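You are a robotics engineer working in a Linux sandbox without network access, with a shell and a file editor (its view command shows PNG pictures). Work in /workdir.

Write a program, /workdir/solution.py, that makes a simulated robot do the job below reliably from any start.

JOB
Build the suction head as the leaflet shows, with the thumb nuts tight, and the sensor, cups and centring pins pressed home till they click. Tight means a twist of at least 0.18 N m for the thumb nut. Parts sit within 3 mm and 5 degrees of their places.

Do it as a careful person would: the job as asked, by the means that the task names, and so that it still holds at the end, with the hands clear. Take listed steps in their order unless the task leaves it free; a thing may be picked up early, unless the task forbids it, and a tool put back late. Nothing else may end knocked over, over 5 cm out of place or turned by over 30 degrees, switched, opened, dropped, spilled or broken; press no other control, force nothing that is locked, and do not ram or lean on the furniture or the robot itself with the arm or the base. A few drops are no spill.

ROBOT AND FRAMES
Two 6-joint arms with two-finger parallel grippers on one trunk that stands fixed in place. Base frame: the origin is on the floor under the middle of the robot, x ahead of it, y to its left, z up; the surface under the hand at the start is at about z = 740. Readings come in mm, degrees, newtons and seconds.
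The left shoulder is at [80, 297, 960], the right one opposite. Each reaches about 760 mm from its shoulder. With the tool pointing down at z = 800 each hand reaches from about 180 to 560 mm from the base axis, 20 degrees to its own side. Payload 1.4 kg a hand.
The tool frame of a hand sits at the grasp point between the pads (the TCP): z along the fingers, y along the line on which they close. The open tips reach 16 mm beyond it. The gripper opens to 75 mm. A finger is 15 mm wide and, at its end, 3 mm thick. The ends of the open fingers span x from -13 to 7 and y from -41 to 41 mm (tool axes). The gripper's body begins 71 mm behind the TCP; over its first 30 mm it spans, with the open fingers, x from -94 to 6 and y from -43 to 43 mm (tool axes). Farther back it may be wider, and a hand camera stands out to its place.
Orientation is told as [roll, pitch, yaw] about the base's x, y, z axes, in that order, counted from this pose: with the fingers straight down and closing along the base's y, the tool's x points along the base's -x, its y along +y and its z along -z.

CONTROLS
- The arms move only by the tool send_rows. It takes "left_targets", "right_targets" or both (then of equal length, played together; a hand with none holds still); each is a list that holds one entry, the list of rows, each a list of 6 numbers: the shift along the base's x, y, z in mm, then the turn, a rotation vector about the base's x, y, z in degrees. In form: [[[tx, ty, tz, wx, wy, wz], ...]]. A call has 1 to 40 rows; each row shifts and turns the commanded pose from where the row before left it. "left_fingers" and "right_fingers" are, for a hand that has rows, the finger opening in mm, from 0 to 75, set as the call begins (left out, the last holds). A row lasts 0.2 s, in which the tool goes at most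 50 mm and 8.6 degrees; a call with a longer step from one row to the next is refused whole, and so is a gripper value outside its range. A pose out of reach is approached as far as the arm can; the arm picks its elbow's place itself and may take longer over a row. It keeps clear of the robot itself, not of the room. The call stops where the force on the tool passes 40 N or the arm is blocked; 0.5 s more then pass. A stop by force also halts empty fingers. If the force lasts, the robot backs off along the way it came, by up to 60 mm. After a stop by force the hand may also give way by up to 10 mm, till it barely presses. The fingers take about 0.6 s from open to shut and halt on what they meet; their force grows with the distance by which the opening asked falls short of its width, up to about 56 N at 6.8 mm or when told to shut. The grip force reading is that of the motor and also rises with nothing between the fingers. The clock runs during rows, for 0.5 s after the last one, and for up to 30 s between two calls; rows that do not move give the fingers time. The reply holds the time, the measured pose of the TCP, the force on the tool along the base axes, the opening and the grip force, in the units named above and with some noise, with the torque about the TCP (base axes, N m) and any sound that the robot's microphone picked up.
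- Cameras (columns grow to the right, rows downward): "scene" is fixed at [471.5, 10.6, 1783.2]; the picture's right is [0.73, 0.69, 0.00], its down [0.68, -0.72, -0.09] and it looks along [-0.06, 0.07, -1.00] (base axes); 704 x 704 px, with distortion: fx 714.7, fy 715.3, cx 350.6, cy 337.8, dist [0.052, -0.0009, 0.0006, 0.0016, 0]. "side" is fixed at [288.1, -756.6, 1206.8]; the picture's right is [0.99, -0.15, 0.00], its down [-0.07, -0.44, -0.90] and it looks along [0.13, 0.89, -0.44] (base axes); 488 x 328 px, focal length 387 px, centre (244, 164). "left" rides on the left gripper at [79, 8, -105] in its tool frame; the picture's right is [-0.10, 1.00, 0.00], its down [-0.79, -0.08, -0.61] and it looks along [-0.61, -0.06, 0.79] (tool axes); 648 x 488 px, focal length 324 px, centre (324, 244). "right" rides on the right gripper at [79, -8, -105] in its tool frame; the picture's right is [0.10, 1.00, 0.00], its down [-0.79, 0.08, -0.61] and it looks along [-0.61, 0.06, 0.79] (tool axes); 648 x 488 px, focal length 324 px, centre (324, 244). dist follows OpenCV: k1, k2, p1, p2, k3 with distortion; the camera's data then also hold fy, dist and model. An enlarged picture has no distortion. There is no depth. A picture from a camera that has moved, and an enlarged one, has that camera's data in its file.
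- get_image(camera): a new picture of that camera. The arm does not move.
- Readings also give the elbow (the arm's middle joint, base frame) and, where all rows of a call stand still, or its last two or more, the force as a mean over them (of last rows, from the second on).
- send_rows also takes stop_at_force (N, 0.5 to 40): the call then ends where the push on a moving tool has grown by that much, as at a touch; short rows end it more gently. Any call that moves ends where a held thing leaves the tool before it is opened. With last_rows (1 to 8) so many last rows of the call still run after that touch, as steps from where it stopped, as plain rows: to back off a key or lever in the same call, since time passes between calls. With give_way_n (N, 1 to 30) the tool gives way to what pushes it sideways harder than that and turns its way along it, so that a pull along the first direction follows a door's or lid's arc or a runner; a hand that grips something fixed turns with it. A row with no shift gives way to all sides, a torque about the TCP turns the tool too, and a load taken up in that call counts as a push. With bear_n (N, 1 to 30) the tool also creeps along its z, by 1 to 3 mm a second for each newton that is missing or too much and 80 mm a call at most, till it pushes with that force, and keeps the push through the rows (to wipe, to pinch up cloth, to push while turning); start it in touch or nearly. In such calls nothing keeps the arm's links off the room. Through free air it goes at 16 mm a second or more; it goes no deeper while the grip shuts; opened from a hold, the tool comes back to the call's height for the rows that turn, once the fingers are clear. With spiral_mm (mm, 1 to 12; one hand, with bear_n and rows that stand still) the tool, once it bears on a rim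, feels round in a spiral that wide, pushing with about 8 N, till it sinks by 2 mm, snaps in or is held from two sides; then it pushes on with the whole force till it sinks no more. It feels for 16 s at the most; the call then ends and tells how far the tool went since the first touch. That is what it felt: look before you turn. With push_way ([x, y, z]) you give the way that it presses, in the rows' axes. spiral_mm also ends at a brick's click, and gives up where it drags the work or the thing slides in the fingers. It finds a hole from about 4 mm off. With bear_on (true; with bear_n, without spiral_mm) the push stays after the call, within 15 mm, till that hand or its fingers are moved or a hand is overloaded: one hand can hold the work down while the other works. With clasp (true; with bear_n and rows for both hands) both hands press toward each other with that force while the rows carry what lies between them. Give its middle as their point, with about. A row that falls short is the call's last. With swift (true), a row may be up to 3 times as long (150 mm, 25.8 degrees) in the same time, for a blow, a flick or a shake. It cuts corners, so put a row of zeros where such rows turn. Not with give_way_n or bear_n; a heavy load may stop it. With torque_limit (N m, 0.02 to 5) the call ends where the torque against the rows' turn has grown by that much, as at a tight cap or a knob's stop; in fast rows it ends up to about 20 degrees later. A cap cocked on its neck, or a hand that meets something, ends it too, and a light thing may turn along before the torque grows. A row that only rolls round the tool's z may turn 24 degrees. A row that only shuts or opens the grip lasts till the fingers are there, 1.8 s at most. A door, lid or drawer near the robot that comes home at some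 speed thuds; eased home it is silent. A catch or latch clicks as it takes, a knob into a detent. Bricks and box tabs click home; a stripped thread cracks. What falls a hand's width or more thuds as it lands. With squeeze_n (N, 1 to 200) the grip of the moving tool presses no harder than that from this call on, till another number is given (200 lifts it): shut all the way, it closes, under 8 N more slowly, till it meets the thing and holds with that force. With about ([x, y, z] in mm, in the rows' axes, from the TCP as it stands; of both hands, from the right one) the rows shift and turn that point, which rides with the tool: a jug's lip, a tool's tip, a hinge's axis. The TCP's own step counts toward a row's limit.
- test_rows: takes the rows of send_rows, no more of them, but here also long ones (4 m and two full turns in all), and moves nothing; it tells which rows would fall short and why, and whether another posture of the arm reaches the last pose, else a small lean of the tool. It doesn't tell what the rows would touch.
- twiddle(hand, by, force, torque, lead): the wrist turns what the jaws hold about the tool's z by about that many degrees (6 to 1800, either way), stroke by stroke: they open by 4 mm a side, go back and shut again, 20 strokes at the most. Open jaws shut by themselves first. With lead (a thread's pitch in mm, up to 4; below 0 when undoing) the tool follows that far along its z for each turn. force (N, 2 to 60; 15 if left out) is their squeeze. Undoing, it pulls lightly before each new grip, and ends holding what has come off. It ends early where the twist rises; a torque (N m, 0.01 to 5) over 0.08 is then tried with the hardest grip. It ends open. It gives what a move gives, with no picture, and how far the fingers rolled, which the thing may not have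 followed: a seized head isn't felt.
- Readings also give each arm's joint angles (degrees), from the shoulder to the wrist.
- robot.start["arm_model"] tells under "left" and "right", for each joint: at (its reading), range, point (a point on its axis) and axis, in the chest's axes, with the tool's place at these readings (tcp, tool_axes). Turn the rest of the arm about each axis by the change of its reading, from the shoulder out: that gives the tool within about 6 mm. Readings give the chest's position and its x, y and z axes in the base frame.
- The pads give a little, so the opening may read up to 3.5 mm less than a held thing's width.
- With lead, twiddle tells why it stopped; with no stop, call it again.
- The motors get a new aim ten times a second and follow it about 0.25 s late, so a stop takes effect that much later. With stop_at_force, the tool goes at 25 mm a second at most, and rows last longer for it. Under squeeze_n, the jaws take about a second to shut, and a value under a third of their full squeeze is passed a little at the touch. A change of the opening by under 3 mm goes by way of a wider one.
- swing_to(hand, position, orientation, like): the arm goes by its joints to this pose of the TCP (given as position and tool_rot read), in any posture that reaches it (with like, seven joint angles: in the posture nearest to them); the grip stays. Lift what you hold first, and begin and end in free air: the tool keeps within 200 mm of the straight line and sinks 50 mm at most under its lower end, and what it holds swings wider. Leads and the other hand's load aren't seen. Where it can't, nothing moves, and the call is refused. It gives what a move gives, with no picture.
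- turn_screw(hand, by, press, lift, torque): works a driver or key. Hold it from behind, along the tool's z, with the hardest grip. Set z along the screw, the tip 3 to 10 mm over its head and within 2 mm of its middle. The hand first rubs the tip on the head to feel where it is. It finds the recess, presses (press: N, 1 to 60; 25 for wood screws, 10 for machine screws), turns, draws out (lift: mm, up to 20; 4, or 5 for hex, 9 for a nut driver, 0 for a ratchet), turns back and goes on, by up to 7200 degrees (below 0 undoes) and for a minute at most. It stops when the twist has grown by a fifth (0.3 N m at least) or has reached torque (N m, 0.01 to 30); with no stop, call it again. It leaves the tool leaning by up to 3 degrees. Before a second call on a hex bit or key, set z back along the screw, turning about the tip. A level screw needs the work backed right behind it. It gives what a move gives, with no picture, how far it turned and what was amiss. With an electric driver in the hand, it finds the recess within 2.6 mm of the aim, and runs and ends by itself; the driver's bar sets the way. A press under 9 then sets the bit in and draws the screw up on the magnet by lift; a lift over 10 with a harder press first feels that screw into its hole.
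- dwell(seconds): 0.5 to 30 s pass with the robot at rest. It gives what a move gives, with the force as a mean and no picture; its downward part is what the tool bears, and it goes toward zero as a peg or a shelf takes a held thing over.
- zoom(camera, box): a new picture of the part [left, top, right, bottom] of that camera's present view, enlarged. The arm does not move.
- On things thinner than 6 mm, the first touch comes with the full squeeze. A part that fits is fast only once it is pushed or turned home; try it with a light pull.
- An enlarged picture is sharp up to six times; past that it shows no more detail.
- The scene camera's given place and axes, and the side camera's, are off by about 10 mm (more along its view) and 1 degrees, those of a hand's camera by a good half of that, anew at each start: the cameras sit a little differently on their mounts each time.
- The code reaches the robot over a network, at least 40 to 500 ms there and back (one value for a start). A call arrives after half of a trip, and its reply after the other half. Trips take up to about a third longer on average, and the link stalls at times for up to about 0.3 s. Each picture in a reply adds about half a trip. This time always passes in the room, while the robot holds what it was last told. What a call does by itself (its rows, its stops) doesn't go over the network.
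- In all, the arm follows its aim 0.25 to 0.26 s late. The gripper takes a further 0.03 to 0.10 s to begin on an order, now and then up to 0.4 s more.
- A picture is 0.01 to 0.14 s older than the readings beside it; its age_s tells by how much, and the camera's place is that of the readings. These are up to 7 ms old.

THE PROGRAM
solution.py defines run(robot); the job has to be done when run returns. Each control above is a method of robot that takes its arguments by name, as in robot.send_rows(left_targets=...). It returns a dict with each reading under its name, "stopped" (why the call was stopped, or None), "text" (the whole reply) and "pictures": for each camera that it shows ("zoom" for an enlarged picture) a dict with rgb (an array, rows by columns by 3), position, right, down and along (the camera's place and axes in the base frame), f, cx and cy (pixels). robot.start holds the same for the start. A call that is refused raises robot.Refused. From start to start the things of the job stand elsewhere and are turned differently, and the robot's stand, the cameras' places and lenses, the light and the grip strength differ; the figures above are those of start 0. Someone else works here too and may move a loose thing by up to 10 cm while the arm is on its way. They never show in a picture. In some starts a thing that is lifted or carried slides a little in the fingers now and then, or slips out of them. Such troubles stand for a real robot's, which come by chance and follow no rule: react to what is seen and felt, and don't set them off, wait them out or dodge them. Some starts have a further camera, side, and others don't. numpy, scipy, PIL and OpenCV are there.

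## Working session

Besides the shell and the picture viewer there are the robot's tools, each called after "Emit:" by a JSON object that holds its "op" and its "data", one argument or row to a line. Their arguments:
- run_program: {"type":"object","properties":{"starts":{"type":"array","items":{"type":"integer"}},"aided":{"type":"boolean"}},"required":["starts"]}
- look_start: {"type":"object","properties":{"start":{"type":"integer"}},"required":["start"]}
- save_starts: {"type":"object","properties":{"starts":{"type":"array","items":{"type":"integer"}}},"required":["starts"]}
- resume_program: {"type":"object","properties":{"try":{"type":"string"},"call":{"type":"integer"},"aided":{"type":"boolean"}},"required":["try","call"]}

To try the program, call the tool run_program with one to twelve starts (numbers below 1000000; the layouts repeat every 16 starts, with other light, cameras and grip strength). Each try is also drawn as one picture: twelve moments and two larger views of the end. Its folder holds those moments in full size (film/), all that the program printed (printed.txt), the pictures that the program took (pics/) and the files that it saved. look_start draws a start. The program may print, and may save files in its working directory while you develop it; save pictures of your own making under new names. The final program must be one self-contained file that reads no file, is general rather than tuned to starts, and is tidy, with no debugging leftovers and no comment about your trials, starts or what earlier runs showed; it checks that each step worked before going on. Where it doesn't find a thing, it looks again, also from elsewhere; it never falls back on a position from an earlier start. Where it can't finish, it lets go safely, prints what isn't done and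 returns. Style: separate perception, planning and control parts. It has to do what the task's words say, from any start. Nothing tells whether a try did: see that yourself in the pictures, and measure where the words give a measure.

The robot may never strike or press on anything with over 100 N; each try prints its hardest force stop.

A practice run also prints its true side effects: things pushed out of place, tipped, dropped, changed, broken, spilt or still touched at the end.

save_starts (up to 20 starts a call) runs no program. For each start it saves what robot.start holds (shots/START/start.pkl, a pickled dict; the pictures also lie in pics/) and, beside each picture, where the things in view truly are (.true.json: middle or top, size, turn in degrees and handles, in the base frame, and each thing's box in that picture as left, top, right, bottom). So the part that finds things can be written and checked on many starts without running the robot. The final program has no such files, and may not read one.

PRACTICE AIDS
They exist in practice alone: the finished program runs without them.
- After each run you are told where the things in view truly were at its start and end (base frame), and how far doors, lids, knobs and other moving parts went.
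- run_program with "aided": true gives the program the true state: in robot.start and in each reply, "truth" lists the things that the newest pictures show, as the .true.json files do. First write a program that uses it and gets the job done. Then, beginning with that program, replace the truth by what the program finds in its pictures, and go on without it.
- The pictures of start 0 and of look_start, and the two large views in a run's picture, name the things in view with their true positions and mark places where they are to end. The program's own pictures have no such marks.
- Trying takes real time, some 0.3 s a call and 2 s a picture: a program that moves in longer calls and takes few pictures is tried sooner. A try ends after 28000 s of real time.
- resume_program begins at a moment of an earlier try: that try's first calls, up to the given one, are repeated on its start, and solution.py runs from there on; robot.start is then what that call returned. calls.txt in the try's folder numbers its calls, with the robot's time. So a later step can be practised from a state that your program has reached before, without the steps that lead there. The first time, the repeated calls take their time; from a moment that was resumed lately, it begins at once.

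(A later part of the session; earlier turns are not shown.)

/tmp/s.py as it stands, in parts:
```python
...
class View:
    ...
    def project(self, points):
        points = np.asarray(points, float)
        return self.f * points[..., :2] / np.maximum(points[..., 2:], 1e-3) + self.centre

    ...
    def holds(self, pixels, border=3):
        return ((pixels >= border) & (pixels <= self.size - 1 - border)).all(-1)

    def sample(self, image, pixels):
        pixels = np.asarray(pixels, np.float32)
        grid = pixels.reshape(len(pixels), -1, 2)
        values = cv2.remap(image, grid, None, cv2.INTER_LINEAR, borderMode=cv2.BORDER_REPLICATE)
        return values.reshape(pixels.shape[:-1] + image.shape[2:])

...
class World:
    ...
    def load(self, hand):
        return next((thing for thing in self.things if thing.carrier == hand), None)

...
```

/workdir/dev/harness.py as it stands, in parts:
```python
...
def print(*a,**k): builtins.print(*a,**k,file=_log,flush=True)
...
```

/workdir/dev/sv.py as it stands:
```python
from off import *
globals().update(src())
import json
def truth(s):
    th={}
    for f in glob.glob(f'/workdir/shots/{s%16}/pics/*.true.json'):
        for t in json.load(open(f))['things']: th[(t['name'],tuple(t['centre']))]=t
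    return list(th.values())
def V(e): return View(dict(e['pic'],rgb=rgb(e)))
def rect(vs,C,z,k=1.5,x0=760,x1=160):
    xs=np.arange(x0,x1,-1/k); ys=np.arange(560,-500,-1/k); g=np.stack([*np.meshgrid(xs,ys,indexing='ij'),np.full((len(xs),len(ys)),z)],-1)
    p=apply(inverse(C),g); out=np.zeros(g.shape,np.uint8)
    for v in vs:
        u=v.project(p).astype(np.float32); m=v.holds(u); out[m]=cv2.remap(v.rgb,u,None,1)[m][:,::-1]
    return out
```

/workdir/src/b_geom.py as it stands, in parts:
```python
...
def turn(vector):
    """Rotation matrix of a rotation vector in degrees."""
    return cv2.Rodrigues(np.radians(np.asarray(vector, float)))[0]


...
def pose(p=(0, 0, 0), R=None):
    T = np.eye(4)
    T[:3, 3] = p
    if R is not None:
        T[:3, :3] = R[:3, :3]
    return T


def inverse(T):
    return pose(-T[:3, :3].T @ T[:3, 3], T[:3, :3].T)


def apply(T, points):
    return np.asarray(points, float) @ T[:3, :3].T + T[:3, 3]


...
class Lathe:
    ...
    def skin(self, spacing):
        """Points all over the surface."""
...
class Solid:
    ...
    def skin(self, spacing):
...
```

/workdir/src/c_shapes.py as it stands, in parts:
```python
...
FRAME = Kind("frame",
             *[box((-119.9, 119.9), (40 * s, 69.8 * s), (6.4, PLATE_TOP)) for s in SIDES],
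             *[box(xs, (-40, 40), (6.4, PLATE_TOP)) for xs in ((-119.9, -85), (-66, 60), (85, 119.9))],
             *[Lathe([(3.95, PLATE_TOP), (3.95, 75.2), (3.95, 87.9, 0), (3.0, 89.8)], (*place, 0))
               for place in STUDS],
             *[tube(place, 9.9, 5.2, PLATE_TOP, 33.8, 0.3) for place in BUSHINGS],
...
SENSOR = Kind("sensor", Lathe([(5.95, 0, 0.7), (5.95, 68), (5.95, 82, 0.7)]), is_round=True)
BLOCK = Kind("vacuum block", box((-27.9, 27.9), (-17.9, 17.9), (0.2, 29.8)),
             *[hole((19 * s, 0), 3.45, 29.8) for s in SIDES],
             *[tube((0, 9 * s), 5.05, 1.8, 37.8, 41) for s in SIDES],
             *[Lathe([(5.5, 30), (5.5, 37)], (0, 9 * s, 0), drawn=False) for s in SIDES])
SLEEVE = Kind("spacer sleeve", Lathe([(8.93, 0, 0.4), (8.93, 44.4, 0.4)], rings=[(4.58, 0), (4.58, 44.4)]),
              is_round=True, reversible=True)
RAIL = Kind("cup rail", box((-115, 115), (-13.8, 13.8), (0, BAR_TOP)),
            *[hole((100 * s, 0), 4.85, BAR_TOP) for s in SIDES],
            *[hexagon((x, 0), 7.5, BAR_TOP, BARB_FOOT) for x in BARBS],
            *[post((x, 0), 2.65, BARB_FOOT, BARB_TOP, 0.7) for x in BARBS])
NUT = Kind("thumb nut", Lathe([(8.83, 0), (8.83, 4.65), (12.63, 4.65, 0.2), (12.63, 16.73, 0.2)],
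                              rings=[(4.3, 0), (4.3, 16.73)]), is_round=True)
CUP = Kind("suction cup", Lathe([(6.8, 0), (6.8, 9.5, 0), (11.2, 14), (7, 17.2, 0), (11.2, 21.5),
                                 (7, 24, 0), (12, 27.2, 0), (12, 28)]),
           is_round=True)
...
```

View /workdir/v/a.png

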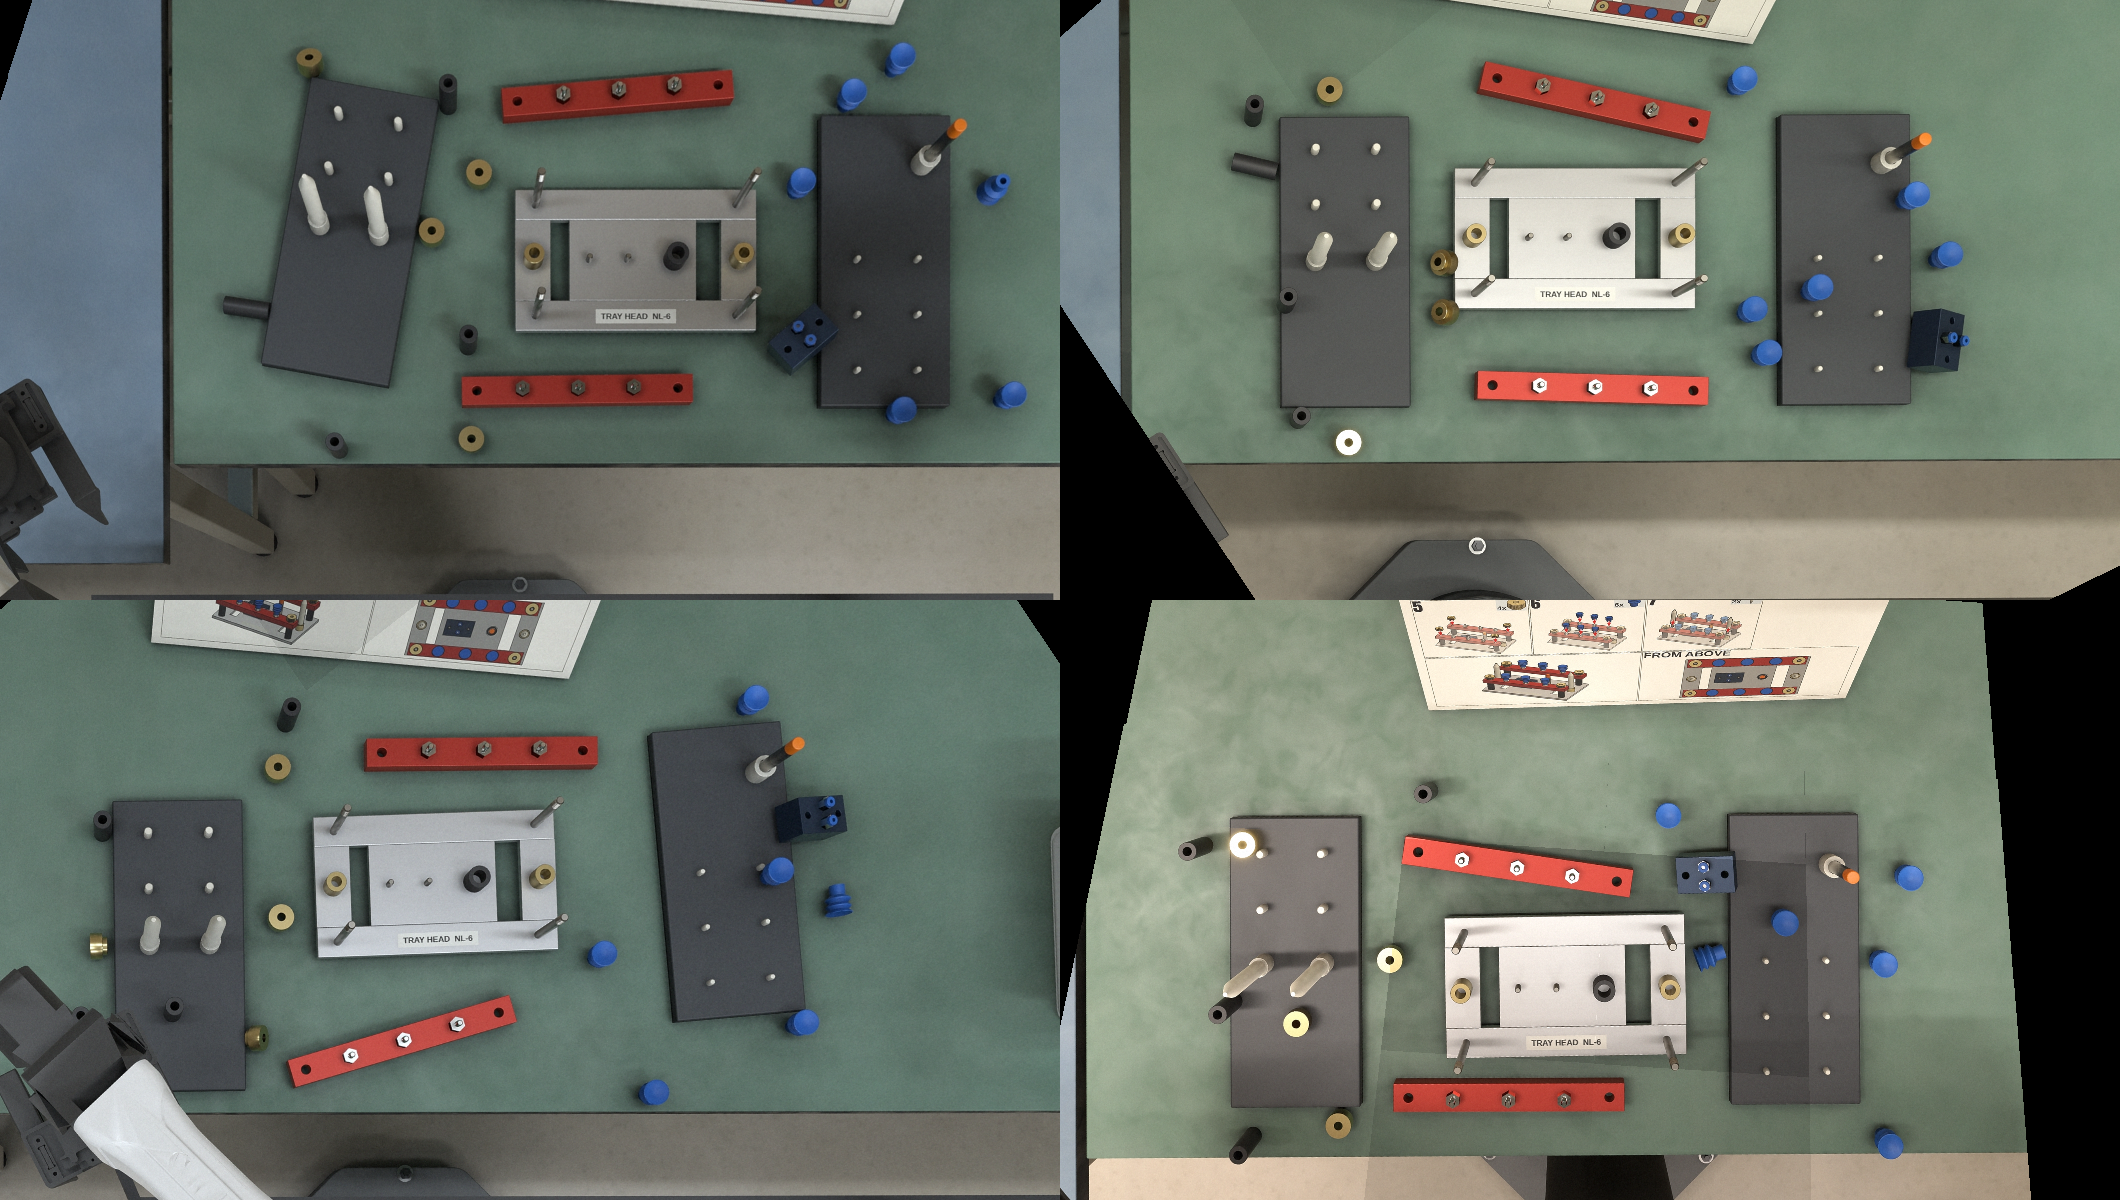

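```bash
cd /workdir/dev && cat > m_tint.py <<'P'
from sv import *
cams=pickle.load(open('cams.pkl','rb')); acc={}
K={'spacer sleeve':SLEEVE,'thumb nut':NUT,'suction cup':CUP,'vacuum block':BLOCK,'cup rail':RAIL,'suction head frame':FRAME,'tray sensor':SENSOR}
for s in cams:
    L,P=load(f'007_start{s}'); vs=[V(e) for e in P[1:]]; C=cams[s]
    m=rect(vs,C,740,.3,700,300)[:,60:-60,::-1].reshape(-1,3).astype(float); g=m[(m[:,1]>m[:,0]+6)&(m[:,1]>m[:,2]+4)]; tab=np.median(g,0); print(s,tab,np.median(m,0))
    def f(c):
        c=c/tab*[115,136,118]; return np.c_[np.log((c[:,0]+8)/(c[:,1]+8)),np.log((c[:,2]+8)/(c[:,1]+8)),c.mean(1)/100]
    acc.setdefault('table',[]).append(f(g)[::20])
    for t in truth(s):
        if t['name'] not in K: continue
        k=K[t['name']]; T=inverse(C)@pose(t['centre'][:2]+[t['foot_top_z'][0]],turn(t['yaw']*Z)); p=k.shape.skin(3); p=k.shape.middle+(p-k.shape.middle)*.8
        v=min(vs,key=lambda v:np.linalg.norm(v.project(T[:3,3])-352)); u=v.project(apply(T,p)); u=u[v.holds(u)][:30000]
        acc.setdefault(k.name,[]).append(f(v.sample(v.tone,u[:,None])[:,0]))
np.set_printoptions(precision=2,suppress=True,linewidth=200)
for k,a in acc.items(): a=np.vstack(a); print(k,*np.percentile(a,[2,10,50,90,98],axis=0).T)
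P
python3 m_tint.py; python3 - <<'P'
import json,glob
for s in range(16):
    j=json.load(open(f'/workdir/shots/{s}/pics/000_scene.json')); print(s,{k:(round(v) if isinstance(v,float) else v) for k,v in j.items() if k in('position','f','size','width','height')})
P
```

```text
17 [105. 122. 108.] [102. 114. 102.]
19 [101. 119. 107.] [100. 117. 106.]
20 [133. 151. 131.] [134. 148. 129.]
21 [103. 119. 103.] [ 99. 109.  96.]
22 [116. 137. 125.] [114. 131. 120.]
23 [ 83. 102.  91.] [81. 96. 86.]
24 [105. 125. 112.] [ 99. 114. 102.]
27 [110. 130. 111.] [105. 117. 101.]
28 [133. 158. 141.] [131. 154. 137.]
29 [79. 92. 79.] [76. 83. 72.]
30 [ 93. 115. 105.] [ 91. 110. 101.]
31 [131. 145. 124.] [129. 138. 119.]
table [-0.19 -0.18 -0.15 -0.13 -0.11] [-0.16 -0.15 -0.13 -0.11 -0.09] [0.73 0.95 1.23 1.36 1.45]
frame [-0.15 -0.12  0.01  0.05  0.06] [-0.14 -0.1  -0.03 -0.02 -0.01] [0.49 0.78 2.   2.44 2.63]
vacuum block [-0.5  -0.31 -0.18 -0.14 -0.11] [-0.04  0.11  0.2   0.34  0.5 ] [0.1  0.28 0.57 0.89 1.36]
spacer sleeve [-0.14 -0.1  -0.02  0.03  0.05] [-0.16 -0.12 -0.04 -0.    0.03] [0.07 0.27 0.48 0.86 1.07]
cup rail [0.   0.27 0.89 1.04 1.09] [-0.24 -0.2  -0.15 -0.11 -0.03] [0.48 0.86 1.1  1.45 2.26]
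sensor [-0.07 -0.    0.04  0.6   0.66] [-1.15 -0.84 -0.11 -0.05  0.03] [0.4  0.51 1.08 1.68 2.12]
thumb nut [-0.11 -0.07  0.07  0.18  0.21] [-0.6  -0.49 -0.4  -0.03  0.01] [0.23 0.62 1.33 2.58 2.86]
suction cup [-0.63 -0.59 -0.51 -0.38 -0.34] [0.41 0.45 0.52 0.57 0.59] [0.54 0.82 1.17 1.38 1.54]
0 {'position': [471.5, 10.6, 1783.2], 'f': 715}
1 {'position': [797.2, 45.4, 2083.6], 'f': 969}
2 {'position': [699.6, -160.1, 2114.9], 'f': 950}
3 {'position': [185.7, -206.6, 1772.9], 'f': 663}
4 {'position': [631.6, 376.8, 1723.3], 'f': 609}
5 {'position': [56.1, 195.6, 2147.6], 'f': 844}
6 {'position': [269.7, -120.3, 1835.8], 'f': 583}
7 {'position': [95.2, 240.5, 2130.4], 'f': 851}
8 {'position': [555.2, 63.6, 1813.5], 'f': 688}
9 {'position': [519.2, 200.7, 1794.7], 'f': 744}
10 {'position': [213.7, -106.9, 1824.1], 'f': 674}
11 {'position': [547.5, -10.4, 1809.6], 'f': 664}
12 {'position': [211.8, -114.4, 1753.8], 'f': 702}
13 {'position': [223.5, -252.4, 1815.3], 'f': 825}
14 {'position': [163.6, 439.2, 2116.5], 'f': 826}
15 {'position': [322.1, -146.1, 2163.6], 'f': 969}
```

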